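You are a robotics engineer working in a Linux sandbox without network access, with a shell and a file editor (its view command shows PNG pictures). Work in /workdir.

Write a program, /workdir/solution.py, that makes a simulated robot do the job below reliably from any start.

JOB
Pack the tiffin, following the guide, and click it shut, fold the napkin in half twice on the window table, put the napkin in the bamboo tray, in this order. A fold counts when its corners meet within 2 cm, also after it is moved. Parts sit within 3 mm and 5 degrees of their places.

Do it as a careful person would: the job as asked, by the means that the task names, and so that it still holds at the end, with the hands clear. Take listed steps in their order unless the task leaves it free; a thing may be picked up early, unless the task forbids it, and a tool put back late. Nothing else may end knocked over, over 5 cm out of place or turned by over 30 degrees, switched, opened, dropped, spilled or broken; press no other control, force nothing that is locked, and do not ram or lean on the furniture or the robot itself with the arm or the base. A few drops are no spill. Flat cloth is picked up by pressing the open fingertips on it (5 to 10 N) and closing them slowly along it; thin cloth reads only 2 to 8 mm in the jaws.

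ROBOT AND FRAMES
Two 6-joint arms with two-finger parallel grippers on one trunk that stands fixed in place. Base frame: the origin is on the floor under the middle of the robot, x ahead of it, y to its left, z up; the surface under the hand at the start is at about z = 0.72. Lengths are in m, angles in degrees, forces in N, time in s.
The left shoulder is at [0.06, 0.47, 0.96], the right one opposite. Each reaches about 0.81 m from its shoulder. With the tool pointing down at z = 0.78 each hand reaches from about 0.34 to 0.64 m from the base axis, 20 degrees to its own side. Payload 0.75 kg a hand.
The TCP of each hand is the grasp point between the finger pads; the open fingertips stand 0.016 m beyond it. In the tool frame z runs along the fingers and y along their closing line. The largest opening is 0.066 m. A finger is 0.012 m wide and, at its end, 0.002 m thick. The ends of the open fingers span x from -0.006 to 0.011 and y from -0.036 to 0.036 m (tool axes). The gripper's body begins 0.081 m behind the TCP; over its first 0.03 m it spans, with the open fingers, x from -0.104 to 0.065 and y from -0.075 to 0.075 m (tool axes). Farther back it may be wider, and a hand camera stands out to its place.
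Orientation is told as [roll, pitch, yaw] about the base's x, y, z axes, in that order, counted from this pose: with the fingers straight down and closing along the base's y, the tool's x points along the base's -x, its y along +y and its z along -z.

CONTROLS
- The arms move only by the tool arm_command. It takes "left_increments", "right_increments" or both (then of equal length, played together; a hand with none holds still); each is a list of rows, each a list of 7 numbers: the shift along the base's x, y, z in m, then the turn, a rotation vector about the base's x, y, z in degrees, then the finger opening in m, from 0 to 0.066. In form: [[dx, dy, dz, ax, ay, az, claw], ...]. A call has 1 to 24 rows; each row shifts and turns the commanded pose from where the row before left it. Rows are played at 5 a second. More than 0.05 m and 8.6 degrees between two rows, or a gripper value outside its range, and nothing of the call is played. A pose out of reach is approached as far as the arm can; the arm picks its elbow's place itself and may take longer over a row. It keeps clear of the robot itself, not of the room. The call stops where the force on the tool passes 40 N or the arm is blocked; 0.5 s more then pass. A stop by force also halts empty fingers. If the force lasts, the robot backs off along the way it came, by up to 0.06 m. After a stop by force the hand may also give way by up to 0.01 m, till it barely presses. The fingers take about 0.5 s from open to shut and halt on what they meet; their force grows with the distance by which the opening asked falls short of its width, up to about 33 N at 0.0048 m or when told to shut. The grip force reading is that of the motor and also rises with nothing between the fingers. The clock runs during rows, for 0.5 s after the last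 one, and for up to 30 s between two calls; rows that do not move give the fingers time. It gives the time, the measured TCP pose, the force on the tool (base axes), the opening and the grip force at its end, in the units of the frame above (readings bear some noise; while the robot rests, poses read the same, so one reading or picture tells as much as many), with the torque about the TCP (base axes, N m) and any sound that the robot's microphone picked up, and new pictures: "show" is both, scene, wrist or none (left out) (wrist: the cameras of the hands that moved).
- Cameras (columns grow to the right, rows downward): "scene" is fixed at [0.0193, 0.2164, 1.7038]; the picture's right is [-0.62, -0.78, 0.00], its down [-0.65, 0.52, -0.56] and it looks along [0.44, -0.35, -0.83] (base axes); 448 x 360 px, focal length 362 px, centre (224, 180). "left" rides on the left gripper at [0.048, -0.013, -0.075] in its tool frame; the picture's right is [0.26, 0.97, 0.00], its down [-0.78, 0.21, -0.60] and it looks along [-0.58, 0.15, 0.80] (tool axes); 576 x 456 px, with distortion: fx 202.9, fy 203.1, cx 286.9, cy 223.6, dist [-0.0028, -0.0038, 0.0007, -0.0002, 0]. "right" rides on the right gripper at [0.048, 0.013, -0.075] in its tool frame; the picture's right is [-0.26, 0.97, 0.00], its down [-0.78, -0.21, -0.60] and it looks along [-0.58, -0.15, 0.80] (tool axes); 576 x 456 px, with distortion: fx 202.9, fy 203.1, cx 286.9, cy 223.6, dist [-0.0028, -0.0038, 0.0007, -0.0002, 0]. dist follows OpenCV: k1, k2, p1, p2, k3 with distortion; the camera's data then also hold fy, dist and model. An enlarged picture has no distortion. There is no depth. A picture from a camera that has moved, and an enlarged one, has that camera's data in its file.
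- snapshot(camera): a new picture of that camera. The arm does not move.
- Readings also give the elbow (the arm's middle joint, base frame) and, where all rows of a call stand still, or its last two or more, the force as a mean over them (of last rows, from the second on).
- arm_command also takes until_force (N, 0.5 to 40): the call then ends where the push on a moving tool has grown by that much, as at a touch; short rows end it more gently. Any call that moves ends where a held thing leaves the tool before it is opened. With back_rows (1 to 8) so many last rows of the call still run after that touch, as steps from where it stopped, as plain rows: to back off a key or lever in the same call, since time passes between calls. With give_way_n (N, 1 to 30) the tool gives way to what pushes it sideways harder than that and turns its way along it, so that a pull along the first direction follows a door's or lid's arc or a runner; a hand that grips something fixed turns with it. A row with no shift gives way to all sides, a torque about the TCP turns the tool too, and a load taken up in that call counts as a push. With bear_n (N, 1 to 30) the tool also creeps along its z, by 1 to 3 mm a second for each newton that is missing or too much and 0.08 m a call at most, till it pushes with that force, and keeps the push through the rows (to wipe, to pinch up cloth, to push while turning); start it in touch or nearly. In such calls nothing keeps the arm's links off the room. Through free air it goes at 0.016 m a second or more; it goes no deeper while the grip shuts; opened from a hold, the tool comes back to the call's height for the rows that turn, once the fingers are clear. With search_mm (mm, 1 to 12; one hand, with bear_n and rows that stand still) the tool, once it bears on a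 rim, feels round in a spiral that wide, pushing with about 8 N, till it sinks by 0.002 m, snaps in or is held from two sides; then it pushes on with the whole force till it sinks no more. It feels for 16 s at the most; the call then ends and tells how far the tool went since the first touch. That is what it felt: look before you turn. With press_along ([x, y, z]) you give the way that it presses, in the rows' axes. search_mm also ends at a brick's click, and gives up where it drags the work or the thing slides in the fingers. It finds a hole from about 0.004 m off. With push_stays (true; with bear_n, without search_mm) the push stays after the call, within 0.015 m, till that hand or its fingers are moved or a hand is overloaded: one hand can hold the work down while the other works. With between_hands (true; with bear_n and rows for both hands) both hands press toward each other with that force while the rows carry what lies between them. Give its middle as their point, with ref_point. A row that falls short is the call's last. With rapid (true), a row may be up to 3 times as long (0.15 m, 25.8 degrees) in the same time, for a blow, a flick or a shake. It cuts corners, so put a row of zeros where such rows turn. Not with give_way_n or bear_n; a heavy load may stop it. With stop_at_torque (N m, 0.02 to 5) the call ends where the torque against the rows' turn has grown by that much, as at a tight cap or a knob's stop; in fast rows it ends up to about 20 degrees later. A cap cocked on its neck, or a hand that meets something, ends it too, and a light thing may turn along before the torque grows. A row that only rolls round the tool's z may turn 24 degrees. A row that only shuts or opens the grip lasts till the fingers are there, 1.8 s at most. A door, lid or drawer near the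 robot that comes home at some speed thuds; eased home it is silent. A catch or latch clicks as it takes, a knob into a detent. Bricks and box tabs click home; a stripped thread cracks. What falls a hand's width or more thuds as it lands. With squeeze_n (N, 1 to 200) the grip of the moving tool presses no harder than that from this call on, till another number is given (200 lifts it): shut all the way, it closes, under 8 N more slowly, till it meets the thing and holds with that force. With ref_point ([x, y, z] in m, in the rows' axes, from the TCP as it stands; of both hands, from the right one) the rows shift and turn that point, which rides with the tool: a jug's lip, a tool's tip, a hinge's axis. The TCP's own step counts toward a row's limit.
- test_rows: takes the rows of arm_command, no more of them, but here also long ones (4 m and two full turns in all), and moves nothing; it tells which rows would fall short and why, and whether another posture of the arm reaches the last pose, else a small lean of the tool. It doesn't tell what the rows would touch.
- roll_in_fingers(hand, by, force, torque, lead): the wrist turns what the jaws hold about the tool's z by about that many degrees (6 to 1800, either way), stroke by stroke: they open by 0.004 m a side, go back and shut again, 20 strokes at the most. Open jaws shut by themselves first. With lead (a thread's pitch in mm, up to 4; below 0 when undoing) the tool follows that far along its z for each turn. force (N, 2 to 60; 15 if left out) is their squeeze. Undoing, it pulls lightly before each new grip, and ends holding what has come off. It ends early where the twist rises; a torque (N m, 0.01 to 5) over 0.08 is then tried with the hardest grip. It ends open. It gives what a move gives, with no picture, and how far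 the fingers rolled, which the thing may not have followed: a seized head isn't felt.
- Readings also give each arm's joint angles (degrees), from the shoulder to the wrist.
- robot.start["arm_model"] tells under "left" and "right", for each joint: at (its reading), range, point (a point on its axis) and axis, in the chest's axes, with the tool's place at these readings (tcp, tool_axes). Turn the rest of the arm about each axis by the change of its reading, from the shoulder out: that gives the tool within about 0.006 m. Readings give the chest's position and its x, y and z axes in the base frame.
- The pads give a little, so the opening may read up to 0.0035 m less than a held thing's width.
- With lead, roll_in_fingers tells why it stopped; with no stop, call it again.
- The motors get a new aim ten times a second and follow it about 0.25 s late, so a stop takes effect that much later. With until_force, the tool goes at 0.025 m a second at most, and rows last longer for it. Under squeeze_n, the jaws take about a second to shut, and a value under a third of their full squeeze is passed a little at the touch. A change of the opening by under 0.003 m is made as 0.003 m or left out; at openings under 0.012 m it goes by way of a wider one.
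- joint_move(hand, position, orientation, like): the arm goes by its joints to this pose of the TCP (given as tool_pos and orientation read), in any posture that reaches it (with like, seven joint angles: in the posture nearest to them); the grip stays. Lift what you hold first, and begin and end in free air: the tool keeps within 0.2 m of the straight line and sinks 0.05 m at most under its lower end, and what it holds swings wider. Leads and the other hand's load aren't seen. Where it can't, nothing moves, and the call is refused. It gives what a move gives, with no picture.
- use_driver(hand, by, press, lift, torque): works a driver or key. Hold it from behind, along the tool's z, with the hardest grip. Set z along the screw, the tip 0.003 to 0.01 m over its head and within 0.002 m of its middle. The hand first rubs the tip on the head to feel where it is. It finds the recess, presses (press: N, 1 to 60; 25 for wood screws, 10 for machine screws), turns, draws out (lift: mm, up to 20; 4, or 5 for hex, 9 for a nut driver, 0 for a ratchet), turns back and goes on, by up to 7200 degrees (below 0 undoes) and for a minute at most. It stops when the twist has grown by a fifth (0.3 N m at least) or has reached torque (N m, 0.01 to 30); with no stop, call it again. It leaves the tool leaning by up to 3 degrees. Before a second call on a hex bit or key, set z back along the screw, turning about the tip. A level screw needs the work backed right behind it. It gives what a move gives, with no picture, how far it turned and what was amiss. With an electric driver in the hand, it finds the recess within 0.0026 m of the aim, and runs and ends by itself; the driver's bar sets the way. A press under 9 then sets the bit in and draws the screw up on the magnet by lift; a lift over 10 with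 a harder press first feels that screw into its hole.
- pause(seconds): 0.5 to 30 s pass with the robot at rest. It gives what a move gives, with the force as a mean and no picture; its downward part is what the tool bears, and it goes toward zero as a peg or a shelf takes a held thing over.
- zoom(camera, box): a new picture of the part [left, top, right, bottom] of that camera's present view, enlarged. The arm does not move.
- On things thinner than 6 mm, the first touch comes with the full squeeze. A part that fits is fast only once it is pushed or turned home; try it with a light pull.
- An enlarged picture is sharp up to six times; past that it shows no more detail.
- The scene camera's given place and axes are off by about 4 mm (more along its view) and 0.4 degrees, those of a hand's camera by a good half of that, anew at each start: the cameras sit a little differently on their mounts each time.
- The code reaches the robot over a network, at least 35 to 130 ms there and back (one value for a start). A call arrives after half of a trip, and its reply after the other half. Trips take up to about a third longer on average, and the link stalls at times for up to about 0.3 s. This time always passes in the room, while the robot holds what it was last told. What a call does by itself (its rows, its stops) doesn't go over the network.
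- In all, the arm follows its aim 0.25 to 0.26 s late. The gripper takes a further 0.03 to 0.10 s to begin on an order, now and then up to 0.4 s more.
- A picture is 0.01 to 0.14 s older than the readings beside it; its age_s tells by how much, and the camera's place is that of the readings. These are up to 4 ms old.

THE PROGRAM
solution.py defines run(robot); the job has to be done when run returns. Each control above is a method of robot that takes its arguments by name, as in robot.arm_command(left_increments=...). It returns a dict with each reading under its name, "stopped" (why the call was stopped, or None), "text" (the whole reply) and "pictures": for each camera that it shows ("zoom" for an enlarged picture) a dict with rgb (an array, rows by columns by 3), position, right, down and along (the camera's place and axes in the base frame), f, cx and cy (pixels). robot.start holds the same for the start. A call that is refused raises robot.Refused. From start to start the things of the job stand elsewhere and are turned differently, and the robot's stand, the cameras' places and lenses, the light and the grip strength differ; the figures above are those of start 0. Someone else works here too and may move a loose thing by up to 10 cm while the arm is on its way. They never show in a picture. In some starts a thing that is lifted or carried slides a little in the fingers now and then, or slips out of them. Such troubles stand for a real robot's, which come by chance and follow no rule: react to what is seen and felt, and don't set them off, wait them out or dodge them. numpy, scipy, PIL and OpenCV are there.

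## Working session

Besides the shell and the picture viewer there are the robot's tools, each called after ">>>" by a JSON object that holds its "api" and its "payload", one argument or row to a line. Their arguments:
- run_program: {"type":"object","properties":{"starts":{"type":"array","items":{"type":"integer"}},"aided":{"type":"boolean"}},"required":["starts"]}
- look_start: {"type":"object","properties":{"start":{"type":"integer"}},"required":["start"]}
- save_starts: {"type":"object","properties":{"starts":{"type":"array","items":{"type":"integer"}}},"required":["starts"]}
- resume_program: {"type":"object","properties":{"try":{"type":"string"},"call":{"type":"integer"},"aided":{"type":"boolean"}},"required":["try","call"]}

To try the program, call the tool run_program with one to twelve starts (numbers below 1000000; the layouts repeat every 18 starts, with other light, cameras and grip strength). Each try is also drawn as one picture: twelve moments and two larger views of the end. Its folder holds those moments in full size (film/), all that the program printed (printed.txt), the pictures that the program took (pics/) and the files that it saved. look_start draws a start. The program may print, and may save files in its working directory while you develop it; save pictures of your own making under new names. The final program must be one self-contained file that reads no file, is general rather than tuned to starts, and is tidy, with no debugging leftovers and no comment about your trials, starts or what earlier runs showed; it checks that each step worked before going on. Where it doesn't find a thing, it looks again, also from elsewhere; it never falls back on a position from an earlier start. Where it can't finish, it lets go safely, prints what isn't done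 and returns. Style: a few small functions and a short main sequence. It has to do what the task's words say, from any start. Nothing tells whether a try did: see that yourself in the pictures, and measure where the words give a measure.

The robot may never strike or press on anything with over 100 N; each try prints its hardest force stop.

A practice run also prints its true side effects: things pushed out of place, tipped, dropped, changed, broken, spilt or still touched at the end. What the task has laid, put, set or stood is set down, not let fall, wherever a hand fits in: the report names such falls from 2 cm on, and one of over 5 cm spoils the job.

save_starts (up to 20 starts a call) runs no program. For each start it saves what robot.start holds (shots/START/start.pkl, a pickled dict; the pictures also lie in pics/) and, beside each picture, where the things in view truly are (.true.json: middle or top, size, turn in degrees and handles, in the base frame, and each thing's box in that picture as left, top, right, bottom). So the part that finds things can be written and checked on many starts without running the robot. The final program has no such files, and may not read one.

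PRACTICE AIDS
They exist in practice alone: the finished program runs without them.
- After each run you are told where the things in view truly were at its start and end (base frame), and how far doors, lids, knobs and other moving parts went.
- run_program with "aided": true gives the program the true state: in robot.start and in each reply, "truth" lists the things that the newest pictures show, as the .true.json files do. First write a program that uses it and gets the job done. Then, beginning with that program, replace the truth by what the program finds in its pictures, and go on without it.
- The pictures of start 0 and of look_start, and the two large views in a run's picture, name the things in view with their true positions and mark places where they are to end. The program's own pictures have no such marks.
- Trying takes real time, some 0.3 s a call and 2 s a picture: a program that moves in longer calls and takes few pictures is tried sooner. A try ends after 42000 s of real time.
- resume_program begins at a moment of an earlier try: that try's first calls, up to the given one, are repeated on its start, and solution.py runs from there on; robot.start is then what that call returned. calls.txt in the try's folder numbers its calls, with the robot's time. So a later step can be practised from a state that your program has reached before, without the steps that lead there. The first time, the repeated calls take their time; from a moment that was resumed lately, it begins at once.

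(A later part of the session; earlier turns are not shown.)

>>> {"api": "run_program", "payload": {
  "starts": [3,5,7,11,14,18,23,26],
  "aided": true
}}

```text
start 3: the program ran to its end; ended at 383 s after 275 calls; force stops 0; side effects: none; picture: runs/129_start3/film.png
truly, at the start (base frame, m): yellow rice tin middle [0.53, -0.465, 0.752], turned -90.0 degrees; roti roll middle [0.294, -0.465, 0.739], turned 0.0 degrees; roti roll middle [0.354, -0.465, 0.739], turned 0.0 degrees; roti roll middle [0.426, -0.442, 0.739], turned 148.0 degrees; laddoo sweet middle [0.501, -0.255, 0.747], turned -90.0 degrees; laddoo sweet middle [0.501, -0.33, 0.747], turned -90.0 degrees; laddoo sweet middle [0.593, -0.206, 0.747], turned 36.0 degrees; laddoo sweet middle [0.569, -0.33, 0.747], turned -90.0 degrees; red tiffin tin middle [0.335, -0.602, 0.752], turned -90.0 degrees; green tiffin tin middle [0.42, -0.728, 0.755], turned -90.0 degrees; tiffin lid middle [0.52, -0.615, 0.744], turned -90.0 degrees; napkin middle [0.433, 0.092, 0.72], its own corners [[0.309, 0.237, 0.721], [0.288, -0.022, 0.721], [0.55, -0.046, 0.721], [0.571, 0.213, 0.722]], 100% lying open; window table top [0.605, -0.45, 0.72], turned -90.0 degrees; tray top [0.367, -0.265, 0.733], turned -88.0 degrees; bamboo tray middle [0.367, -0.265, 0.739], turned -88.0 degrees; blue board middle [0.435, -0.49, 0.724], turned -90.0 degrees
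truly, at the end (base frame, m): yellow rice tin middle [0.53, -0.465, 0.752], turned -90.0 degrees; roti roll middle [0.294, -0.465, 0.739], turned 0.0 degrees; roti roll middle [0.354, -0.465, 0.739], turned 0.0 degrees; roti roll middle [0.426, -0.442, 0.739], turned 149.0 degrees; laddoo sweet middle [0.501, -0.255, 0.747], turned -90.0 degrees; laddoo sweet middle [0.501, -0.33, 0.747], turned -90.0 degrees; laddoo sweet middle [0.593, -0.206, 0.747], turned 36.0 degrees; laddoo sweet middle [0.569, -0.33, 0.747], turned -90.0 degrees; red tiffin tin middle [0.335, -0.602, 0.752], turned -90.0 degrees; green tiffin tin middle [0.42, -0.728, 0.755], turned -90.0 degrees; tiffin lid middle [0.52, -0.615, 0.744], turned -90.0 degrees; napkin middle [0.371, -0.263, 0.737], its own corners [[0.305, -0.202, 0.736], [0.315, -0.202, 0.734], [0.315, -0.202, 0.734], [0.311, -0.197, 0.735]], 27% lying open; window table top [0.605, -0.45, 0.72], turned -90.0 degrees; tray top [0.367, -0.265, 0.733], turned -88.0 degrees; bamboo tray middle [0.367, -0.265, 0.739], turned -88.0 degrees; blue board middle [0.435, -0.49, 0.724], turned -90.0 degrees
near 0.219 box [437,93] -5 [257,259] l+1r+2 w 2.2 1.9 <l+1,34> <r-1,32> hang [-1,-7] 
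  F1 [[1,-4],[-2,0]]
box [131,260] table 299 0.0 9 slid [-9,4] face 2.2 back [[-3,-4],[0,0]] end 8   !! t=245.8 ['right hand out of reach, approached as far as the arm can: row 1 (row 1: joint 2 at its end (1 is at the shoul']
w1.9 Rw 1.5 far [440,166] -67 moved [0,-13] b19 set [[-32,16,14],[-30,13,15]] up [[-13,9,13],[-2,6,11]] 
  F2 [[4,-2,0],[8,2,-1]] MAX 9 seen [15,-7]
box [134,130] turned [[-1,5,1],[7,4,-1]] box [372,6] 180 [134,131] w2.2 [[1,6,1],[8,4,-1]] TRAY [[0,10,2],[5,4,1]] MAX 10 [-55,64,-4] t=378

start 5: the program ran to its end; ended at 389 s after 267 calls; force stops 0; side effects: none; picture: runs/129_start5/film.png
truly, at the start (base frame, m): yellow rice tin middle [0.549, -0.444, 0.752], turned -105.0 degrees; roti roll middle [0.294, -0.465, 0.739], turned 0.0 degrees; roti roll middle [0.353, -0.445, 0.739], turned -95.0 degrees; roti roll middle [0.414, -0.465, 0.739], turned 0.0 degrees; laddoo sweet middle [0.514, -0.217, 0.747], turned 164.0 degrees; laddoo sweet middle [0.501, -0.33, 0.747], turned -90.0 degrees; laddoo sweet middle [0.569, -0.255, 0.747], turned -90.0 degrees; laddoo sweet middle [0.599, -0.312, 0.747], turned -76.0 degrees; red tiffin tin middle [0.335, -0.602, 0.752], turned -90.0 degrees; green tiffin tin middle [0.42, -0.728, 0.755], turned -90.0 degrees; tiffin lid middle [0.52, -0.615, 0.744], turned -90.0 degrees; napkin middle [0.371, 0.098, 0.72], its own corners [[0.254, 0.249, 0.721], [0.221, -0.009, 0.721], [0.481, -0.046, 0.721], [0.514, 0.212, 0.722]], 100% lying open; window table top [0.605, -0.45, 0.72], turned -90.0 degrees; tray top [0.367, -0.292, 0.733], turned -90.0 degrees; bamboo tray middle [0.367, -0.292, 0.739], turned -90.0 degrees; blue board middle [0.435, -0.49, 0.724], turned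 -90.0 degrees
truly, at the end (base frame, m): yellow rice tin middle [0.549, -0.444, 0.752], turned -104.0 degrees; roti roll middle [0.294, -0.465, 0.739], turned 0.0 degrees; roti roll middle [0.353, -0.445, 0.739], turned -95.0 degrees; roti roll middle [0.414, -0.465, 0.739], turned 0.0 degrees; laddoo sweet middle [0.514, -0.217, 0.747], turned 164.0 degrees; laddoo sweet middle [0.501, -0.33, 0.747], turned -90.0 degrees; laddoo sweet middle [0.569, -0.255, 0.747], turned -90.0 degrees; laddoo sweet middle [0.599, -0.312, 0.747], turned -76.0 degrees; red tiffin tin middle [0.335, -0.602, 0.752], turned -90.0 degrees; green tiffin tin middle [0.42, -0.728, 0.755], turned -90.0 degrees; tiffin lid middle [0.52, -0.615, 0.744], turned -90.0 degrees; napkin middle [0.373, -0.281, 0.737], its own corners [[0.295, -0.23, 0.734], [0.316, -0.225, 0.734], [0.312, -0.226, 0.734], [0.302, -0.225, 0.735]], 27% lying open; window table top [0.605, -0.45, 0.72], turned -90.0 degrees; tray top [0.367, -0.292, 0.733], turned -90.0 degrees; bamboo tray middle [0.367, -0.292, 0.739], turned -90.0 degrees; blue board middle [0.435, -0.49, 0.724], turned -90.0 degrees
near 0.220 box [377,102] -7 [258,256] l-2r+0 w 3.0 2.2 <l-0,34> <r-1,34> hang [-3,-6] 
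  F1 [[0,0],[0,5]]
box [132,260] table 301 1.0 17 slid [-9,3] face 1.9 back [[-1,0],[2,6]] end 0   !! t=248.9 ['right hand out of reach, approached as far as the arm can: row 1 (row 1: joint 2 at its end (1 is at the shoul']
w8.2 Rw 8.2 far [425,163] -68 moved [-3,-3] b19 set [[-21,14,16],[-19,12,18]] up [[3,11,2],[5,9,2]] 
  F2 [[4,11,2],[6,9,2]] MAX 14 seen [2,9]
box [139,129] turned [[2,14,2],[5,10,2]] box [374,7] 180 [139,129] w3.8 [[0,14,2],[4,10,2]] TRAY [[-5,19,0],[0,12,1]] MAX 22 [-61,65,-5] t=384

start 7: the program ran to its end; ended at 307 s after 222 calls; force stops 0; side effects: tf napkin is still touched; picture: runs/129_start7/film.png
truly, at the start (base frame, m): yellow rice tin middle [0.525, -0.463, 0.752], turned -90.0 degrees; roti roll middle [0.289, -0.462, 0.739], turned 0.0 degrees; roti roll middle [0.339, -0.478, 0.739], turned -157.0 degrees; roti roll middle [0.409, -0.462, 0.739], turned 0.0 degrees; laddoo sweet middle [0.497, -0.253, 0.747], turned -90.0 degrees; laddoo sweet middle [0.497, -0.328, 0.747], turned -90.0 degrees; laddoo sweet middle [0.565, -0.253, 0.747], turned -90.0 degrees; laddoo sweet middle [0.565, -0.328, 0.747], turned -90.0 degrees; red tiffin tin middle [0.329, -0.599, 0.752], turned -90.0 degrees; green tiffin tin middle [0.414, -0.725, 0.755], turned -90.0 degrees; tiffin lid middle [0.514, -0.613, 0.744], turned -90.0 degrees; napkin middle [0.403, 0.103, 0.72], its own corners [[0.305, 0.267, 0.721], [0.24, 0.015, 0.721], [0.494, -0.054, 0.721], [0.559, 0.198, 0.722]], 100% lying open; window table top [0.605, -0.45, 0.72], turned -90.0 degrees; tray top [0.363, -0.289, 0.733], turned -90.0 degrees; blue board middle [0.43, -0.488, 0.724], turned -90.0 degrees; bamboo tray middle [0.363, -0.289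, 0.739], turned -90.0 degrees
truly, at the end (base frame, m): yellow rice tin middle [0.525, -0.463, 0.752], turned -90.0 degrees; roti roll middle [0.289, -0.462, 0.739], turned 0.0 degrees; roti roll middle [0.339, -0.478, 0.739], turned -157.0 degrees; roti roll middle [0.409, -0.462, 0.739], turned 0.0 degrees; laddoo sweet middle [0.497, -0.253, 0.747], turned -90.0 degrees; laddoo sweet middle [0.497, -0.328, 0.747], turned -90.0 degrees; laddoo sweet middle [0.565, -0.253, 0.747], turned -90.0 degrees; laddoo sweet middle [0.565, -0.328, 0.747], turned -90.0 degrees; red tiffin tin middle [0.329, -0.599, 0.752], turned -90.0 degrees; green tiffin tin middle [0.414, -0.725, 0.755], turned -90.0 degrees; tiffin lid middle [0.514, -0.613, 0.744], turned -90.0 degrees; napkin middle [0.404, 0.059, 0.724], its own corners [[0.423, 0.178, 0.743], [0.504, -0.035, 0.721], [0.506, -0.033, 0.721], [0.422, 0.175, 0.748]], 49% lying open; window table top [0.605, -0.45, 0.72], turned -90.0 degrees; tray top [0.363, -0.289, 0.733], turned -90.0 degrees; bamboo tray middle [0.363, -0.289, 0.739], turned -90.0 degrees
near 0.216 box [410,103] -15 [259,257] l+0r-0 w 3.3 1.9 <l-1,33> <r+0,32> hang [-4,-9] 
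  F1 [[-2,-5],[-3,3]]
box [131,260] table 298 0.0 9 slid [-9,5] face 1.9 back [[-3,-1],[-1,4]] end 7   !! t=251.4 ['right hand out of reach, approached as far as the arm can: row 2 (row 2: joint 2 at its end (1 is at the shoul']
w0.0 end 5 w0.0 end 13 w0.0 MISHAP the napkin's hem is not in the fingers
TROUBLE stop

start 11: the program ran to its end; ended at 383 s after 277 calls; force stops 0; side effects: none; picture: runs/129_start11/film.png
truly, at the start (base frame, m): yellow rice tin middle [0.526, -0.451, 0.752], turned -93.0 degrees; roti roll middle [0.298, -0.412, 0.739], turned 3.0 degrees; roti roll middle [0.35, -0.441, 0.739], turned -3.0 degrees; roti roll middle [0.411, -0.468, 0.739], turned -149.0 degrees; laddoo sweet middle [0.513, -0.22, 0.747], turned 91.0 degrees; laddoo sweet middle [0.508, -0.284, 0.747], turned -31.0 degrees; laddoo sweet middle [0.577, -0.244, 0.747], turned -93.0 degrees; laddoo sweet middle [0.572, -0.319, 0.747], turned -93.0 degrees; red tiffin tin middle [0.323, -0.577, 0.752], turned -93.0 degrees; green tiffin tin middle [0.401, -0.708, 0.755], turned -93.0 degrees; tiffin lid middle [0.507, -0.601, 0.744], turned -93.0 degrees; napkin middle [0.433, 0.131, 0.72], its own corners [[0.308, 0.275, 0.721], [0.289, 0.016, 0.721], [0.551, -0.006, 0.721], [0.57, 0.253, 0.722]], 100% lying open; window table top [0.605, -0.45, 0.72], turned -90.0 degrees; tray top [0.373, -0.269, 0.733], turned -93.0 degrees; blue board middle [0.429, -0.471, 0.724], turned -93.0 degrees; bamboo tray middle [0.373, -0.269, 0.739], turned -93.0 degrees
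truly, at the end (base frame, m): yellow rice tin middle [0.526, -0.451, 0.752], turned -93.0 degrees; roti roll middle [0.298, -0.412, 0.739], turned 3.0 degrees; roti roll middle [0.35, -0.441, 0.739], turned -3.0 degrees; roti roll middle [0.411, -0.468, 0.739], turned -149.0 degrees; laddoo sweet middle [0.513, -0.22, 0.747], turned 91.0 degrees; laddoo sweet middle [0.508, -0.284, 0.747], turned -31.0 degrees; laddoo sweet middle [0.577, -0.244, 0.747], turned -93.0 degrees; laddoo sweet middle [0.572, -0.319, 0.747], turned -93.0 degrees; red tiffin tin middle [0.323, -0.577, 0.752], turned -93.0 degrees; green tiffin tin middle [0.401, -0.708, 0.755], turned -93.0 degrees; tiffin lid middle [0.507, -0.601, 0.744], turned -93.0 degrees; napkin middle [0.378, -0.263, 0.737], its own corners [[0.321, -0.197, 0.742], [0.331, -0.196, 0.734], [0.328, -0.198, 0.735], [0.328, -0.191, 0.736]], 27% lying open; window table top [0.605, -0.45, 0.72], turned -90.0 degrees; tray top [0.373, -0.269, 0.733], turned -93.0 degrees; bamboo tray middle [0.373, -0.269, 0.739], turned -93.0 degrees; blue board middle [0.429, -0.471, 0.724], turned -93.0 degrees
near 0.212 box [440,129] -5 [260,260] l+2r-1 w 2.1 1.9 <l-0,31> <r-1,32> hang [-3,-9] 
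  F1 [[0,-2],[-2,2]]
box [132,261] table 295 0.0 19 slid [-5,7] face 2.4 back [[-6,-3],[-1,3]] end 6   !! t=246.4 ['right hand out of reach, approached as far as the arm can: row 1 (row 1: joint 2 at its end (1 is at the shoul']
w2.2 Rw 2.2 far [437,190] -56 moved [-1,0] b19 set [[-22,11,12],[-17,8,17]] up [[5,4,8],[16,-1,-1]] 
  F2 [[11,5,5],[18,2,-1]] MAX 19 seen [33,0]
box [137,130] turned [[9,3,6],[14,-7,-1]] box [356,7] 148 [139,130] w2.2 [[9,3,5],[14,-6,-1]] TRAY [[0,9,8],[6,2,2]] MAX 13 [-46,74,-2] t=378

start 14: the program ran to its end; ended at 333 s after 231 calls; force stops 0; side effects: tf napkin is still touched; picture: runs/129_start14/film.png
truly, at the start (base frame, m): yellow rice tin middle [0.58, -0.415, 0.752], turned -90.0 degrees; roti roll middle [0.344, -0.415, 0.739], turned 0.0 degrees; roti roll middle [0.401, -0.389, 0.739], turned -39.0 degrees; roti roll middle [0.464, -0.415, 0.739], turned 0.0 degrees; laddoo sweet middle [0.551, -0.205, 0.747], turned -90.0 degrees; laddoo sweet middle [0.551, -0.28, 0.747], turned -90.0 degrees; laddoo sweet middle [0.622, -0.187, 0.747], turned -172.0 degrees; laddoo sweet middle [0.607, -0.252, 0.747], turned 122.0 degrees; red tiffin tin middle [0.385, -0.552, 0.752], turned -90.0 degrees; green tiffin tin middle [0.47, -0.678, 0.755], turned -90.0 degrees; tiffin lid middle [0.57, -0.565, 0.744], turned -90.0 degrees; napkin middle [0.516, 0.141, 0.72], its own corners [[0.357, 0.246, 0.721], [0.407, -0.009, 0.721], [0.666, 0.039, 0.721], [0.615, 0.294, 0.722]], 100% lying open; tray top [0.417, -0.242, 0.733], turned -90.0 degrees; blue board middle [0.485, -0.44, 0.724], turned -90.0 degrees; bamboo tray middle [0.417, -0.242, 0.739], turned -90.0 degrees
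truly, at the end (base frame, m): yellow rice tin middle [0.58, -0.415, 0.752], turned -90.0 degrees; roti roll middle [0.344, -0.415, 0.739], turned 0.0 degrees; roti roll middle [0.401, -0.389, 0.739], turned -39.0 degrees; roti roll middle [0.464, -0.415, 0.739], turned 0.0 degrees; laddoo sweet middle [0.551, -0.205, 0.747], turned -90.0 degrees; laddoo sweet middle [0.551, -0.28, 0.747], turned -90.0 degrees; laddoo sweet middle [0.622, -0.187, 0.747], turned -172.0 degrees; laddoo sweet middle [0.607, -0.252, 0.747], turned 122.0 degrees; red tiffin tin middle [0.385, -0.552, 0.752], turned -90.0 degrees; green tiffin tin middle [0.47, -0.678, 0.755], turned -90.0 degrees; tiffin lid middle [0.57, -0.565, 0.744], turned -90.0 degrees; napkin middle [0.338, 0.196, 0.735], its own corners [[0.406, 0.197, 0.798], [0.407, 0.169, 0.721], [0.418, 0.178, 0.721], [0.419, 0.204, 0.788]], 26% lying open; tray top [0.417, -0.242, 0.733], turned -90.0 degrees; bamboo tray middle [0.417, -0.242, 0.739], turned -90.0 degrees
near 0.269 box [516,139] 11 [262,254] box [425,80] 9 [256,259] l-2r-4 r+5 r+1 w 2.8 2.0 <l-6,46> <r+1,30> hang [-3,7] 
  F1 [[12,20],[11,3]]
box [138,269] table 351 0.5 7 slid [-8,8] face 1.6 back [[15,13],[-2,22]] end 5 w2.0 MISHAP the napkin's far corner is not in sight
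TROUBLE stop

start 18: the program ran to its end; ended at 394 s after 273 calls; force stops 0; side effects: none; picture: runs/129_start18/film.png
truly, at the start (base frame, m): yellow rice tin middle [0.53, -0.465, 0.752], turned -90.0 degrees; roti roll middle [0.294, -0.465, 0.739], turned 0.0 degrees; roti roll middle [0.437, -0.562, 0.739], turned -176.0 degrees; roti roll middle [0.414, -0.465, 0.739], turned 0.0 degrees; laddoo sweet middle [0.501, -0.255, 0.747], turned -90.0 degrees; laddoo sweet middle [0.496, -0.31, 0.747], turned 172.0 degrees; laddoo sweet middle [0.563, -0.206, 0.747], turned -82.0 degrees; laddoo sweet middle [0.587, -0.339, 0.747], turned 156.0 degrees; red tiffin tin middle [0.335, -0.602, 0.752], turned -90.0 degrees; green tiffin tin middle [0.42, -0.728, 0.755], turned -90.0 degrees; tiffin lid middle [0.52, -0.615, 0.744], turned -90.0 degrees; napkin middle [0.421, 0.065, 0.72], its own corners [[0.334, 0.235, 0.721], [0.253, -0.012, 0.721], [0.502, -0.097, 0.721], [0.582, 0.15, 0.722]], 100% lying open; tray top [0.367, -0.292, 0.733], turned -90.0 degrees; bamboo tray middle [0.367, -0.292, 0.739], turned -90.0 degrees; blue board middle [0.435, -0.49, 0.724], turned -90.0 degrees
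truly, at the end (base frame, m): yellow rice tin middle [0.53, -0.465, 0.752], turned -90.0 degrees; roti roll middle [0.294, -0.465, 0.739], turned 0.0 degrees; roti roll middle [0.437, -0.562, 0.739], turned -176.0 degrees; roti roll middle [0.414, -0.465, 0.739], turned 0.0 degrees; laddoo sweet middle [0.501, -0.255, 0.747], turned -90.0 degrees; laddoo sweet middle [0.496, -0.31, 0.747], turned 172.0 degrees; laddoo sweet middle [0.563, -0.206, 0.747], turned -82.0 degrees; laddoo sweet middle [0.587, -0.339, 0.747], turned 156.0 degrees; red tiffin tin middle [0.335, -0.602, 0.752], turned -90.0 degrees; green tiffin tin middle [0.42, -0.728, 0.755], turned -90.0 degrees; tiffin lid middle [0.52, -0.615, 0.744], turned -90.0 degrees; napkin middle [0.369, -0.275, 0.738], its own corners [[0.294, -0.224, 0.735], [0.326, -0.214, 0.734], [0.318, -0.213, 0.735], [0.326, -0.187, 0.752]], 29% lying open; tray top [0.367, -0.292, 0.733], turned -90.0 degrees; bamboo tray middle [0.367, -0.292, 0.739], turned -90.0 degrees; blue board middle [0.435, -0.49, 0.724], turned -90.0 degrees
near 0.211 box [424,63] -18 [255,259] l-3r+1 l+2 w 1.7 1.7 <l+1,33> <r-0,32> hang [-1,-10] 
  F1 [[-4,-8],[-4,10]]
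box [132,269] table 298 0.0 16 slid [2,3] face 2.0 back [[-8,-4],[1,11]] end 9   !! t=258.9 ['right hand out of reach, approached as far as the arm can: row 1 (row 1: joint 2 at its end (1 is at the shoul']
w2.0 Rw 2.0 far [438,179] -56 moved [-2,-2] b19 set [[-23,12,13],[-20,7,17]] up [[-4,8,7],[25,-5,0]] 
  F2 [[18,7,2],[34,-5,-1]] MAX 37 seen [34,2]
box [136,130] turned [[12,12,1],[33,1,-1]] box [373,2] 182 [135,139] w1.7 [[-2,18,2],[33,-3,0]] TRAY [[-11,28,1],[26,-4,18]] MAX 52 [-51,82,0] t=389

start 23: the program ran to its end; ended at 400 s after 287 calls; force stops 0; side effects: none; picture: runs/129_start23/film.png
truly, at the start (base frame, m): yellow rice tin middle [0.549, -0.444, 0.752], turned -105.0 degrees; roti roll middle [0.294, -0.465, 0.739], turned 0.0 degrees; roti roll middle [0.353, -0.445, 0.739], turned -95.0 degrees; roti roll middle [0.414, -0.465, 0.739], turned 0.0 degrees; laddoo sweet middle [0.514, -0.217, 0.747], turned 164.0 degrees; laddoo sweet middle [0.501, -0.33, 0.747], turned -90.0 degrees; laddoo sweet middle [0.569, -0.255, 0.747], turned -90.0 degrees; laddoo sweet middle [0.599, -0.312, 0.747], turned -76.0 degrees; red tiffin tin middle [0.335, -0.602, 0.752], turned -90.0 degrees; green tiffin tin middle [0.42, -0.728, 0.755], turned -90.0 degrees; tiffin lid middle [0.52, -0.615, 0.744], turned -90.0 degrees; napkin middle [0.371, 0.098, 0.72], its own corners [[0.254, 0.249, 0.721], [0.221, -0.009, 0.721], [0.481, -0.046, 0.721], [0.514, 0.212, 0.722]], 100% lying open; window table top [0.605, -0.45, 0.72], turned -90.0 degrees; tray top [0.367, -0.292, 0.733], turned -90.0 degrees; bamboo tray middle [0.367, -0.292, 0.739], turned -90.0 degrees; blue board middle [0.435, -0.49, 0.724], turned -90.0 degrees
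truly, at the end (base frame, m): yellow rice tin middle [0.549, -0.444, 0.752], turned -105.0 degrees; roti roll middle [0.294, -0.465, 0.739], turned 0.0 degrees; roti roll middle [0.353, -0.445, 0.739], turned -95.0 degrees; roti roll middle [0.414, -0.465, 0.739], turned 0.0 degrees; laddoo sweet middle [0.514, -0.217, 0.747], turned 164.0 degrees; laddoo sweet middle [0.501, -0.33, 0.747], turned -90.0 degrees; laddoo sweet middle [0.569, -0.255, 0.747], turned -90.0 degrees; laddoo sweet middle [0.599, -0.312, 0.747], turned -76.0 degrees; red tiffin tin middle [0.335, -0.602, 0.752], turned -90.0 degrees; green tiffin tin middle [0.42, -0.728, 0.755], turned -90.0 degrees; tiffin lid middle [0.52, -0.615, 0.744], turned -90.0 degrees; napkin middle [0.367, -0.275, 0.737], its own corners [[0.302, -0.221, 0.735], [0.317, -0.205, 0.734], [0.316, -0.204, 0.735], [0.334, -0.197, 0.752]], 28% lying open; window table top [0.605, -0.45, 0.72], turned -90.0 degrees; tray top [0.367, -0.292, 0.733], turned -90.0 degrees; bamboo tray middle [0.367, -0.292, 0.739], turned -90.0 degrees; blue board middle [0.435, -0.49, 0.724], turned -90.0 degrees
near 0.220 box [377,104] -7 [258,256] l-4r+3 l+2r-2 w 2.4 2.0 <l+4,35> <r-1,33> hang [-1,-12] 
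  F1 [[-3,-8],[-4,3]]
box [131,259] table 302 0.5 17 slid [-1,4] face 2.0 back [[-7,-6],[-2,3]] end 6   !! t=261.8 ['right hand out of reach, approached as far as the arm can: row 1 (row 1: joint 2 at its end (1 is at the shoul']
w2.0 Rw 2.0 far [435,180] -55 moved [1,4] b20 set [[-21,3,10],[-19,-4,15]] up [[-3,-7,16],[15,-16,6]] 
  F2 [[8,-9,8],[18,-16,0]] MAX 24 seen [14,1]
box [135,131] turned [[6,-8,8],[16,-16,0]] box [376,3] 180 [136,132] hov [[8,0]] w1.6 [[-4,0,6],[16,-15,-1]] TRAY [[-17,15,1],[7,-18,18]] MAX 43 [-50,85,0] t=395

start 26: the program ran to its end; ended at 411 s after 281 calls; force stops 0; side effects: none; picture: runs/129_start26/film.png
truly, at the start (base frame, m): yellow rice tin middle [0.53, -0.465, 0.752], turned -90.0 degrees; roti roll middle [0.286, -0.484, 0.739], turned 3.0 degrees; roti roll middle [0.354, -0.465, 0.739], turned 0.0 degrees; roti roll middle [0.414, -0.465, 0.739], turned 0.0 degrees; laddoo sweet middle [0.456, -0.22, 0.747], turned -20.0 degrees; laddoo sweet middle [0.501, -0.33, 0.747], turned -90.0 degrees; laddoo sweet middle [0.566, -0.212, 0.747], turned 37.0 degrees; laddoo sweet middle [0.534, -0.274, 0.747], turned 173.0 degrees; red tiffin tin middle [0.335, -0.602, 0.752], turned -90.0 degrees; green tiffin tin middle [0.42, -0.728, 0.755], turned -90.0 degrees; tiffin lid middle [0.52, -0.615, 0.744], turned -90.0 degrees; napkin middle [0.398, 0.098, 0.72], its own corners [[0.26, 0.229, 0.721], [0.266, -0.031, 0.721], [0.529, -0.029, 0.721], [0.523, 0.231, 0.722]], 100% lying open; tray top [0.314, -0.304, 0.733], turned -88.0 degrees; bamboo tray middle [0.314, -0.304, 0.739], turned -88.0 degrees; blue board middle [0.435, -0.49, 0.724], turned -90.0 degrees
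truly, at the end (base frame, m): yellow rice tin middle [0.53, -0.465, 0.752], turned -90.0 degrees; roti roll middle [0.286, -0.484, 0.739], turned 3.0 degrees; roti roll middle [0.354, -0.465, 0.739], turned 0.0 degrees; roti roll middle [0.414, -0.465, 0.739], turned 0.0 degrees; laddoo sweet middle [0.456, -0.22, 0.747], turned -20.0 degrees; laddoo sweet middle [0.501, -0.33, 0.747], turned -90.0 degrees; laddoo sweet middle [0.566, -0.212, 0.747], turned 37.0 degrees; laddoo sweet middle [0.534, -0.274, 0.747], turned 172.0 degrees; red tiffin tin middle [0.335, -0.602, 0.752], turned -90.0 degrees; green tiffin tin middle [0.42, -0.728, 0.755], turned -90.0 degrees; tiffin lid middle [0.52, -0.615, 0.744], turned -90.0 degrees; napkin middle [0.315, -0.293, 0.736], its own corners [[0.226, -0.261, 0.734], [0.257, -0.233, 0.734], [0.257, -0.233, 0.735], [0.25, -0.229, 0.736]], 29% lying open; tray top [0.314, -0.304, 0.733], turned -87.0 degrees; bamboo tray middle [0.314, -0.304, 0.739], turned -87.0 degrees; blue board middle [0.435, -0.49, 0.724], turned -90.0 degrees
near 0.216 box [408,97] 1 [254,258] l-3r+0 l+2 w 3.2 2.2 <l+1,33> <r-1,34> hang [-1,-6] 
  F1 [[3,-1],[-1,0]]
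box [131,259] table 297 0.0 20 slid [-5,5] face 2.0 back [[0,-2],[1,0]] end 2   !! t=260.3 ['right hand out of reach, approached as far as the arm can: row 1 (row 1: joint 2 at its end (1 is at the shoul']
w1.8 Rw 1.8 far [431,166] -69 moved [-2,-2] b19 set [[-20,16,18],[-17,11,19]] up [[2,9,0],[5,5,1]] 
  F2 [[1,10,0],[5,5,1]] MAX 10 seen [-4,14]
box [135,130] turned [[-1,13,-1],[4,6,1]] box [375,3] 181 [138,131] w2.0 [[-19,18,-1],[4,6,1]] TRAY [[-28,31,0],[4,7,2]] MAX 42 [-66,65,-4] t=406
```

```bash
cd /workdir
python3 - <<'EOF'
import cv2,numpy as np
ims=[cv2.imread(f'/workdir/runs/129_start{s}/m.png') for s in (18,23,26)]
print([i.shape for i in ims]); cv2.imwrite('/workdir/v/a.png',np.vstack(ims))
EOF
```

```text
[(448, 1400, 3), (448, 1400, 3), (448, 1400, 3)]
```

View /workdir/v/a.png

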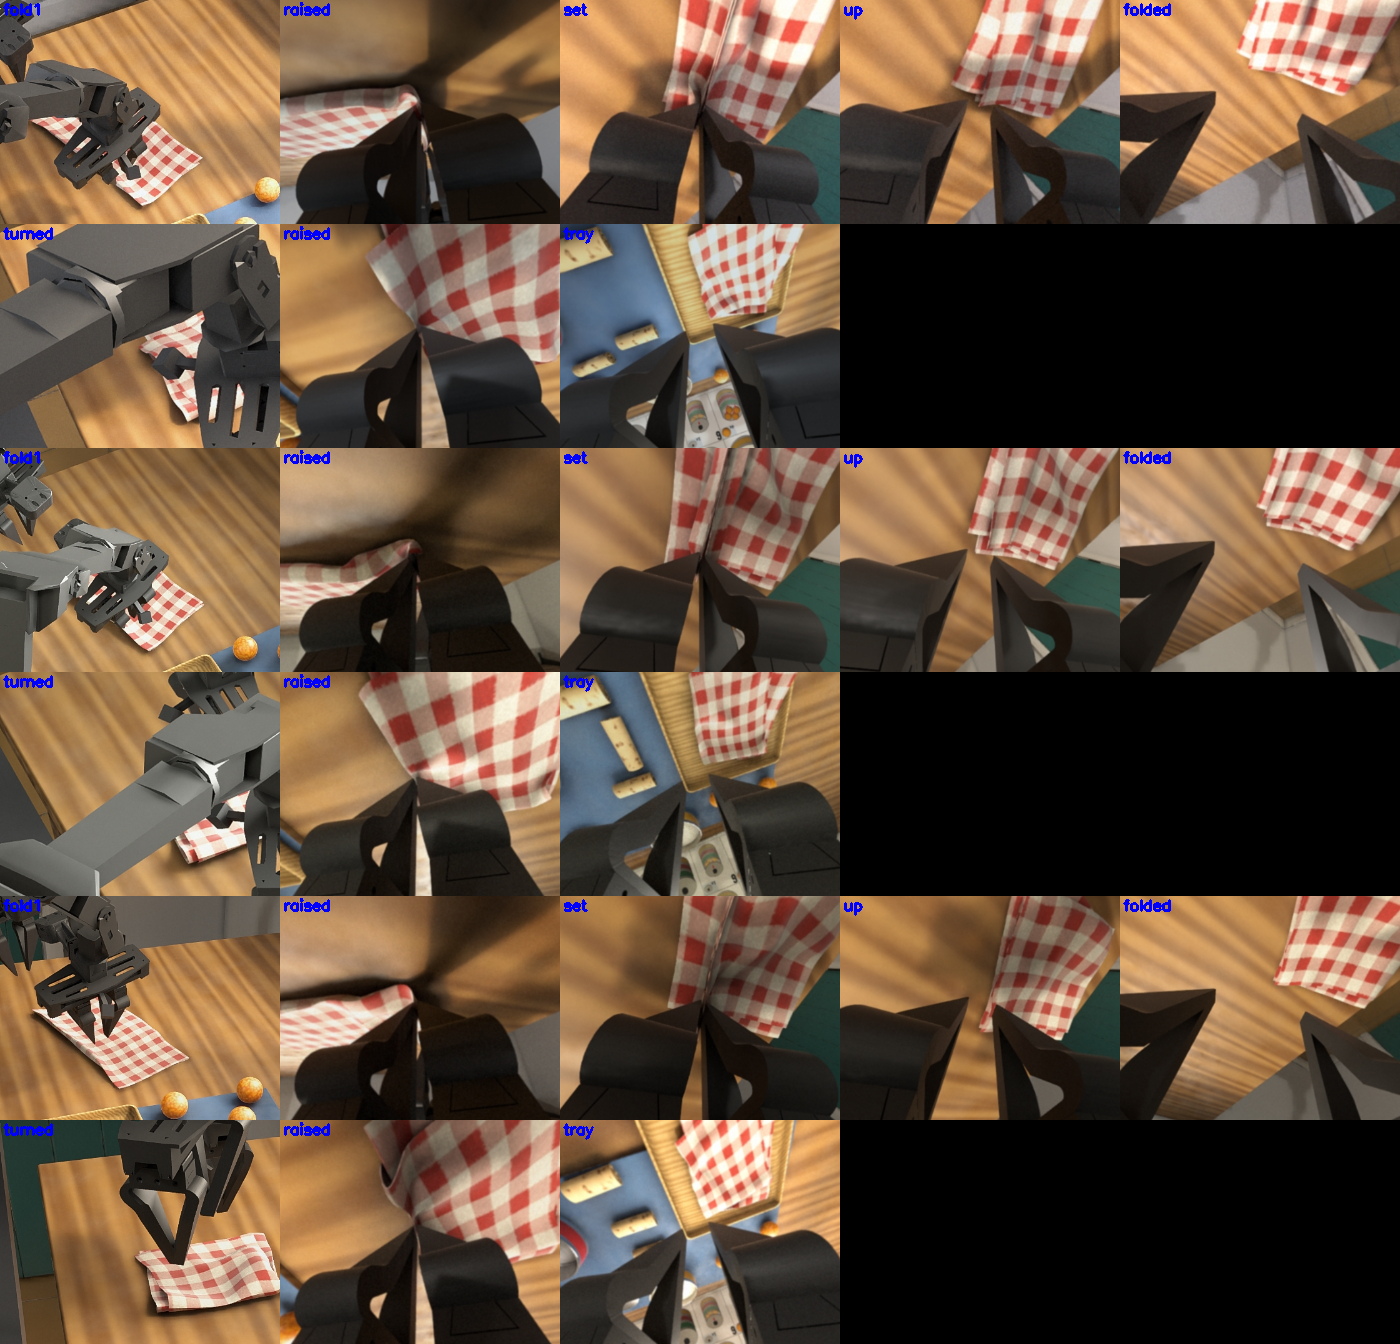

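```bash
cd /workdir
sed -i 's/,level=LEAN==0)/,tilt=TILT*rot[:,1]@inw)/; s/^PATH=/TILT=0; PATH=/' t57.py
echo "[dict(SIDE=-.045,PIN=.025,O=.034,LEAD=.0025,LEAN=0,BK=.2,PATH=((-0.115,0.79),(-0.075,0.81),(0.0,0.81),(0.03,0.785),(0.05,0.742)))]" > var.txt; echo 0 > k.txt; cat t_common.py t_h.py t57.py > t.py; ./build.sh t.py; for s in 26 23 5 18; do python3 cm.py 129_start$s | tr ' ' '\n' | tail -14 | tr '\n' ' '; echo; done
```

```text
201lfolded 205l 207l 228l 236r 238r 240r 243r 261rraised 266r 269r 272r 277r 278rtray 
208lfolded 212l 214l 236l 242r 244r 246r 249r 266rraised 272r 275r 278r 283r 284rtray 
192lfolded 196l 198l 217l 223r 225r 227r 230r 247rraised 252r 255r 258r 263r 264rtray 
200lfolded 204l 206l 224l 231r 233r 235r 238r 253rraised 258r 261r 264r 269r 270rtray 
```

>>> {"api": "resume_program", "payload": {
  "try": "121_start28",
  "call": 226,
  "aided": true
}}

```text
start 28: the program ran to its end; ended at 393 s after 38 calls; force stops 0; side effects: none; picture: runs/130_start28/film.png
truly, at the start (base frame, m): yellow rice tin middle [0.535, -0.452, 0.752], turned -88.0 degrees; roti roll middle [0.299, -0.459, 0.739], turned 2.0 degrees; roti roll middle [0.359, -0.457, 0.739], turned 2.0 degrees; roti roll middle [0.406, -0.439, 0.739], turned 9.0 degrees; laddoo sweet middle [0.5, -0.243, 0.747], turned -88.0 degrees; laddoo sweet middle [0.512, -0.302, 0.747], turned 120.0 degrees; laddoo sweet middle [0.584, -0.214, 0.747], turned -130.0 degrees; laddoo sweet middle [0.574, -0.297, 0.747], turned 79.0 degrees; red tiffin tin middle [0.343, -0.595, 0.752], turned -88.0 degrees; green tiffin tin middle [0.432, -0.718, 0.755], turned -88.0 degrees; tiffin lid middle [0.529, -0.603, 0.744], turned -88.0 degrees; napkin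 middle [0.437, 0.136, 0.72], its own corners [[0.295, 0.264, 0.721], [0.307, 0.004, 0.721], [0.57, 0.013, 0.721], [0.558, 0.272, 0.722]], 100% lying open; tray top [0.367, -0.284, 0.733], turned -88.0 degrees; blue board middle [0.44, -0.48, 0.724], turned -88.0 degrees; bamboo tray middle [0.367, -0.284, 0.739], turned -88.0 degrees
truly, at the end (base frame, m): yellow rice tin middle [0.535, -0.452, 0.752], turned -88.0 degrees; roti roll middle [0.299, -0.459, 0.739], turned 2.0 degrees; roti roll middle [0.359, -0.457, 0.739], turned 2.0 degrees; roti roll middle [0.406, -0.439, 0.739], turned 9.0 degrees; laddoo sweet middle [0.5, -0.243, 0.747], turned -88.0 degrees; laddoo sweet middle [0.512, -0.302, 0.747], turned 120.0 degrees; laddoo sweet middle [0.584, -0.214, 0.747], turned -130.0 degrees; laddoo sweet middle [0.574, -0.297, 0.747], turned 79.0 degrees; red tiffin tin middle [0.343, -0.595, 0.752], turned -88.0 degrees; green tiffin tin middle [0.432, -0.718, 0.755], turned -88.0 degrees; tiffin lid middle [0.529, -0.603, 0.744], turned -88.0 degrees; napkin middle [0.381, -0.291, 0.737], its own corners [[0.314, -0.24, 0.734], [0.33, -0.219, 0.734], [0.327, -0.221, 0.734], [0.333, -0.226, 0.736]], 28% lying open; tray top [0.367, -0.284, 0.733], turned -88.0 degrees; bamboo tray middle [0.367, -0.284, 0.739], turned -88.0 degrees; blue board middle [0.44, -0.48, 0.724], turned -88.0 degrees; tiffin guide middle [0.759, -0.54, 0.853], turned -86.0 degrees
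{'SIDE': -0.045, 'PIN': 0.025, 'O': 0.034, 'LEAD': 0.0025, 'LEAN': 0, 'BK': 0.2, 'PATH': ((-0.115, 0.79), (-0.075, 0.81), (0.0, 0.81), (0.03, 0.785), (0.05, 0.742))} start [[-3,-2,1],[-1,2,2],[5,-4,3]] M9 @ [307,71] [1 2 3 0]
on [[-3,-2,1],[-1,2,2],[5,-5,3]] M9 @ [307,71] went 10 raised [[-3,-2,1],[-2,4,2],[5,-4,3]] M11 @ [308,69] w 2.5
rim [[-2,-2,1],[-2,4,2],[4,-4,2]] M10 @ [324,-104] down [[2,-2,0],[6,4,2],[20,-15,0]] M25 @ [328,-218] w 2.5
end [[2,-3,0],[7,3,2],[21,-16,0]] M26 @ [330,-219]
```

```bash
cd /workdir && python3 - <<'EOF'
s=open('t57.py').read()
s=s.replace("        settle(carry(holds,ahead,way[2:],0.01),0.003); four('down',1); print('w %.1f'%(R.width*1e3))\n",
"""        for k,w in enumerate(way[2:]):
            carry(holds,ahead,[w],0.01); print(); four('s%d'%k); print('z',m(corners(d)[d.k[0],2]),end=''); add(d.scene(at(tray.pos+P(0,.05,0),.76),.11)['pictures']['zoom']['rgb'],'s%d'%k)
""").replace("four('on',1)","pass").replace("four('raised',1)","four('raised')").replace("four('rim',1)","four('rim')").replace("four('end',1)","four('end')")
open('t57.py','w').write(s)
EOF
echo "[dict(SIDE=-.045,PIN=.025,O=.034,LEAD=.0025,LEAN=0,BK=.2,PATH=((-0.115,0.78),(-0.075,0.79),(-0.04,.79),(-.015,.79),(0.01,0.79),(0.03,0.785),(.045,.77),(0.05,0.742)))]" > var.txt; echo 0 > k.txt; cat t_common.py t_h.py t57.py > t.py; ./build.sh t.py
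```

```text
(no output)
```

>>> {"api": "resume_program", "payload": {
  "try": "121_start28",
  "call": 226,
  "aided": true
}}

```text
start 28: the program ran to its end; ended at 399 s after 56 calls; force stops 0; side effects: none; picture: runs/131_start28/film.png
truly, at the start (base frame, m): yellow rice tin middle [0.535, -0.452, 0.752], turned -88.0 degrees; roti roll middle [0.299, -0.459, 0.739], turned 2.0 degrees; roti roll middle [0.359, -0.457, 0.739], turned 2.0 degrees; roti roll middle [0.406, -0.439, 0.739], turned 9.0 degrees; laddoo sweet middle [0.5, -0.243, 0.747], turned -88.0 degrees; laddoo sweet middle [0.512, -0.302, 0.747], turned 120.0 degrees; laddoo sweet middle [0.584, -0.214, 0.747], turned -130.0 degrees; laddoo sweet middle [0.574, -0.297, 0.747], turned 79.0 degrees; red tiffin tin middle [0.343, -0.595, 0.752], turned -88.0 degrees; green tiffin tin middle [0.432, -0.718, 0.755], turned -88.0 degrees; tiffin lid middle [0.529, -0.603, 0.744], turned -88.0 degrees; napkin middle [0.437, 0.136, 0.72], its own corners [[0.295, 0.264, 0.721], [0.307, 0.004, 0.721], [0.57, 0.013, 0.721], [0.558, 0.272, 0.722]], 100% lying open; tray top [0.367, -0.284, 0.733], turned -88.0 degrees; blue board middle [0.44, -0.48, 0.724], turned -88.0 degrees; bamboo tray middle [0.367, -0.284, 0.739], turned -88.0 degrees
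truly, at the end (base frame, m): yellow rice tin middle [0.535, -0.452, 0.752], turned -88.0 degrees; roti roll middle [0.299, -0.459, 0.739], turned 2.0 degrees; roti roll middle [0.359, -0.457, 0.739], turned 2.0 degrees; roti roll middle [0.406, -0.439, 0.739], turned 9.0 degrees; laddoo sweet middle [0.5, -0.243, 0.747], turned -88.0 degrees; laddoo sweet middle [0.512, -0.302, 0.747], turned 120.0 degrees; laddoo sweet middle [0.584, -0.214, 0.747], turned -130.0 degrees; laddoo sweet middle [0.574, -0.297, 0.747], turned 79.0 degrees; red tiffin tin middle [0.343, -0.595, 0.752], turned -88.0 degrees; green tiffin tin middle [0.432, -0.718, 0.755], turned -88.0 degrees; tiffin lid middle [0.529, -0.603, 0.744], turned -88.0 degrees; napkin middle [0.38, -0.29, 0.737], its own corners [[0.315, -0.235, 0.734], [0.333, -0.214, 0.734], [0.33, -0.217, 0.734], [0.334, -0.222, 0.736]], 28% lying open; tray top [0.367, -0.284, 0.733], turned -88.0 degrees; bamboo tray middle [0.367, -0.284, 0.739], turned -88.0 degrees; blue board middle [0.44, -0.48, 0.724], turned -88.0 degrees; tiffin guide middle [0.759, -0.54, 0.853], turned -86.0 degrees
{'SIDE': -0.045, 'PIN': 0.025, 'O': 0.034, 'LEAD': 0.0025, 'LEAN': 0, 'BK': 0.2, 'PATH': ((-0.115, 0.78), (-0.075, 0.79), (-0.04, 0.79), (-0.015, 0.79), (0.01, 0.79), (0.03, 0.785), (0.045, 0.77), (0.05, 0.742))} start [[-3,-2,1],[-1,2,2],[5,-4,3]] M9 @ [307,71] [1 2 3 0]
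went 11 raised [[-3,-3,1],[-2,3,2],[5,-6,3]] M11 @ [310,69] w 2.5
rim [[-1,-2,1],[-1,3,2],[5,-5,2]] M10 @ [323,-95] 
s0 [[0,-2,1],[3,3,2],[13,-12,0]] M18 @ [335,-124] z 721
s1 [[0,-2,0],[4,3,3],[16,-15,6]] M23 @ [340,-142] z 721
s2 [[0,-3,3],[0,3,11],[7,-15,20]] M26 @ [337,-165] z 721
s3 [[3,-2,0],[7,4,2],[21,-12,0]] M24 @ [331,-206] z 734
s4 [[2,-2,0],[6,4,2],[20,-13,0]] M24 @ [331,-217] z 734
s5 [[3,-2,1],[7,4,2],[19,-14,0]] M24 @ [332,-218] z 734
s6 [[2,-4,1],[7,1,2],[19,-18,0]] M26 @ [332,-214] z 734end [[3,-3,0],[8,1,2],[21,-18,0]] M28 @ [333,-214]
```

View /workdir/runs/131_start28/m.png

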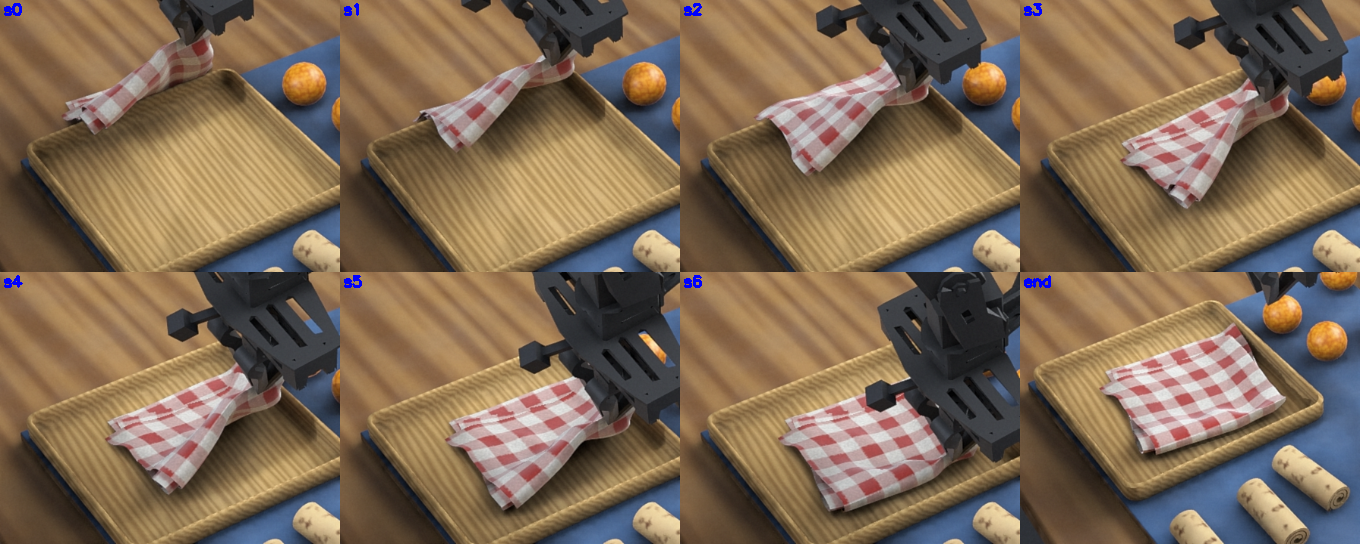

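```bash
cd /workdir && python3 - <<'EOF'
s=open('t57.py').read()
a=s.index("        inward=wrap(tray.yaw"); b=s.index("        [(setattr(arm")
s=s[:a]+"""        inward=wrap(tray.yaw,np.pi/2)-np.pi/2; diag=inward+DIAG; holds={arm:(np.zeros(3),rot)}; t0=arm.tip
        def pic(tag,p,h=.12): add(d.scene(p,h)['pictures']['zoom']['rgb'],tag)
        carry(holds,ahead,[(at(t0,.76),0,0),(at(t0-.02*heading(diag),.83),0,0),(at(t0-.03*heading(diag),.92),0,0)],0.015); four('hang'); print('len',m(arm.tip-corners(d)[d.k[0]])); pic('hang',arm.tip-.08*UP)
        for k,(dd,z) in enumerate(PATH):
            carry(holds,ahead,[(at(tray.pos+dd*heading(diag),z),wrap(inward-ahead),BK*k/len(PATH))],0.01)
            if k in SHOW: four('s%d'%k); print(m(corners(d)[d.k[0]]-at(tray.pos,.733))); pic('s%d'%k,at(tray.pos,.77))
"""+s[b:]
s=s.replace("d=resumed(robot,'121')","d=resumed(robot,open('/workdir/from.txt').read().strip())")
open('t58.py','w').write(s)
EOF
echo 121 > from.txt; echo "[dict(SIDE=-.045,PIN=.025,O=.034,LEAD=.0025,LEAN=0,BK=.2,DIAG=.785,SHOW=(1,2,3,4,6),PATH=((-0.15,0.92),(-0.10,0.89),(-0.07,.875),(-.035,.855),(0.005,0.82),(0.045,0.78),(0.07,0.742)))]" > var.txt; echo 0 > k.txt; cat t_common.py t_h.py t58.py > t.py; ./build.sh t.py
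```

```text
(no output)
```

>>> {"api": "resume_program", "payload": {
  "try": "121_start28",
  "call": 226,
  "aided": true
}}

```text
start 28: the program ran to its end; ended at 402 s after 51 calls; force stops 0; side effects: none; picture: runs/132_start28/film.png
truly, at the start (base frame, m): yellow rice tin middle [0.535, -0.452, 0.752], turned -88.0 degrees; roti roll middle [0.299, -0.459, 0.739], turned 2.0 degrees; roti roll middle [0.359, -0.457, 0.739], turned 2.0 degrees; roti roll middle [0.406, -0.439, 0.739], turned 9.0 degrees; laddoo sweet middle [0.5, -0.243, 0.747], turned -88.0 degrees; laddoo sweet middle [0.512, -0.302, 0.747], turned 120.0 degrees; laddoo sweet middle [0.584, -0.214, 0.747], turned -130.0 degrees; laddoo sweet middle [0.574, -0.297, 0.747], turned 79.0 degrees; red tiffin tin middle [0.343, -0.595, 0.752], turned -88.0 degrees; green tiffin tin middle [0.432, -0.718, 0.755], turned -88.0 degrees; tiffin lid middle [0.529, -0.603, 0.744], turned -88.0 degrees; napkin middle [0.437, 0.136, 0.72], its own corners [[0.295, 0.264, 0.721], [0.307, 0.004, 0.721], [0.57, 0.013, 0.721], [0.558, 0.272, 0.722]], 100% lying open; tray top [0.367, -0.284, 0.733], turned -88.0 degrees; blue board middle [0.44, -0.48, 0.724], turned -88.0 degrees; bamboo tray middle [0.367, -0.284, 0.739], turned -88.0 degrees
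truly, at the end (base frame, m): yellow rice tin middle [0.535, -0.452, 0.752], turned -88.0 degrees; roti roll middle [0.299, -0.459, 0.739], turned 2.0 degrees; roti roll middle [0.359, -0.457, 0.739], turned 2.0 degrees; roti roll middle [0.406, -0.439, 0.739], turned 9.0 degrees; laddoo sweet middle [0.5, -0.243, 0.747], turned -88.0 degrees; laddoo sweet middle [0.512, -0.302, 0.747], turned 120.0 degrees; laddoo sweet middle [0.584, -0.214, 0.747], turned -130.0 degrees; laddoo sweet middle [0.574, -0.297, 0.747], turned 79.0 degrees; red tiffin tin middle [0.343, -0.595, 0.752], turned -88.0 degrees; green tiffin tin middle [0.432, -0.718, 0.755], turned -88.0 degrees; tiffin lid middle [0.529, -0.603, 0.744], turned -88.0 degrees; napkin middle [0.368, -0.306, 0.738], its own corners [[0.303, -0.263, 0.739], [0.28, -0.277, 0.735], [0.29, -0.264, 0.734], [0.301, -0.264, 0.737]], 28% lying open; tray top [0.367, -0.284, 0.733], turned -88.0 degrees; bamboo tray middle [0.367, -0.284, 0.739], turned -88.0 degrees; blue board middle [0.44, -0.48, 0.724], turned -88.0 degrees; tiffin guide middle [0.759, -0.54, 0.853], turned -86.0 degrees
{'SIDE': -0.045, 'PIN': 0.025, 'O': 0.034, 'LEAD': 0.0025, 'LEAN': 0, 'BK': 0.2, 'DIAG': 0.785, 'SHOW': (1, 2, 3, 4, 6), 'PATH': ((-0.15, 0.92), (-0.1, 0.89), (-0.07, 0.875), (-0.035, 0.855), (0.005, 0.82), (0.045, 0.78), (0.07, 0.742))} start [[-3,-2,1],[-1,2,2],[5,-4,3]] M9 @ [307,71] [1 2 3 0]
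went 11 raised [[-3,-2,1],[-2,4,2],[5,-5,3]] M11 @ [307,70] w 2.5
hang [[-3,7,0],[-9,5,11],[-18,-2,17]] M25 @ [323,-50] len [61,27,141]
s1 [[-6,9,-1],[-12,6,10],[-16,-1,17]] M23 @ [251,-269] [-120,24,23]
s2 [[-13,5,0],[-10,10,3],[-12,14,5]] M19 @ [256,-284] [-115,9,14]
s3 [[-13,7,0],[-10,13,0],[-10,16,0]] M19 @ [255,-283] [-116,10,21]
s4 [[-14,0,-2],[-12,5,-4],[-12,9,-5]] M16 @ [277,-292] [-94,1,14]
s6 [[-13,9,-1],[-14,20,2],[-15,23,4]] M28 @ [278,-278] [-93,15,2]
end [[-13,10,-1],[-13,21,2],[-14,23,4]] M27 @ [280,-277]
```

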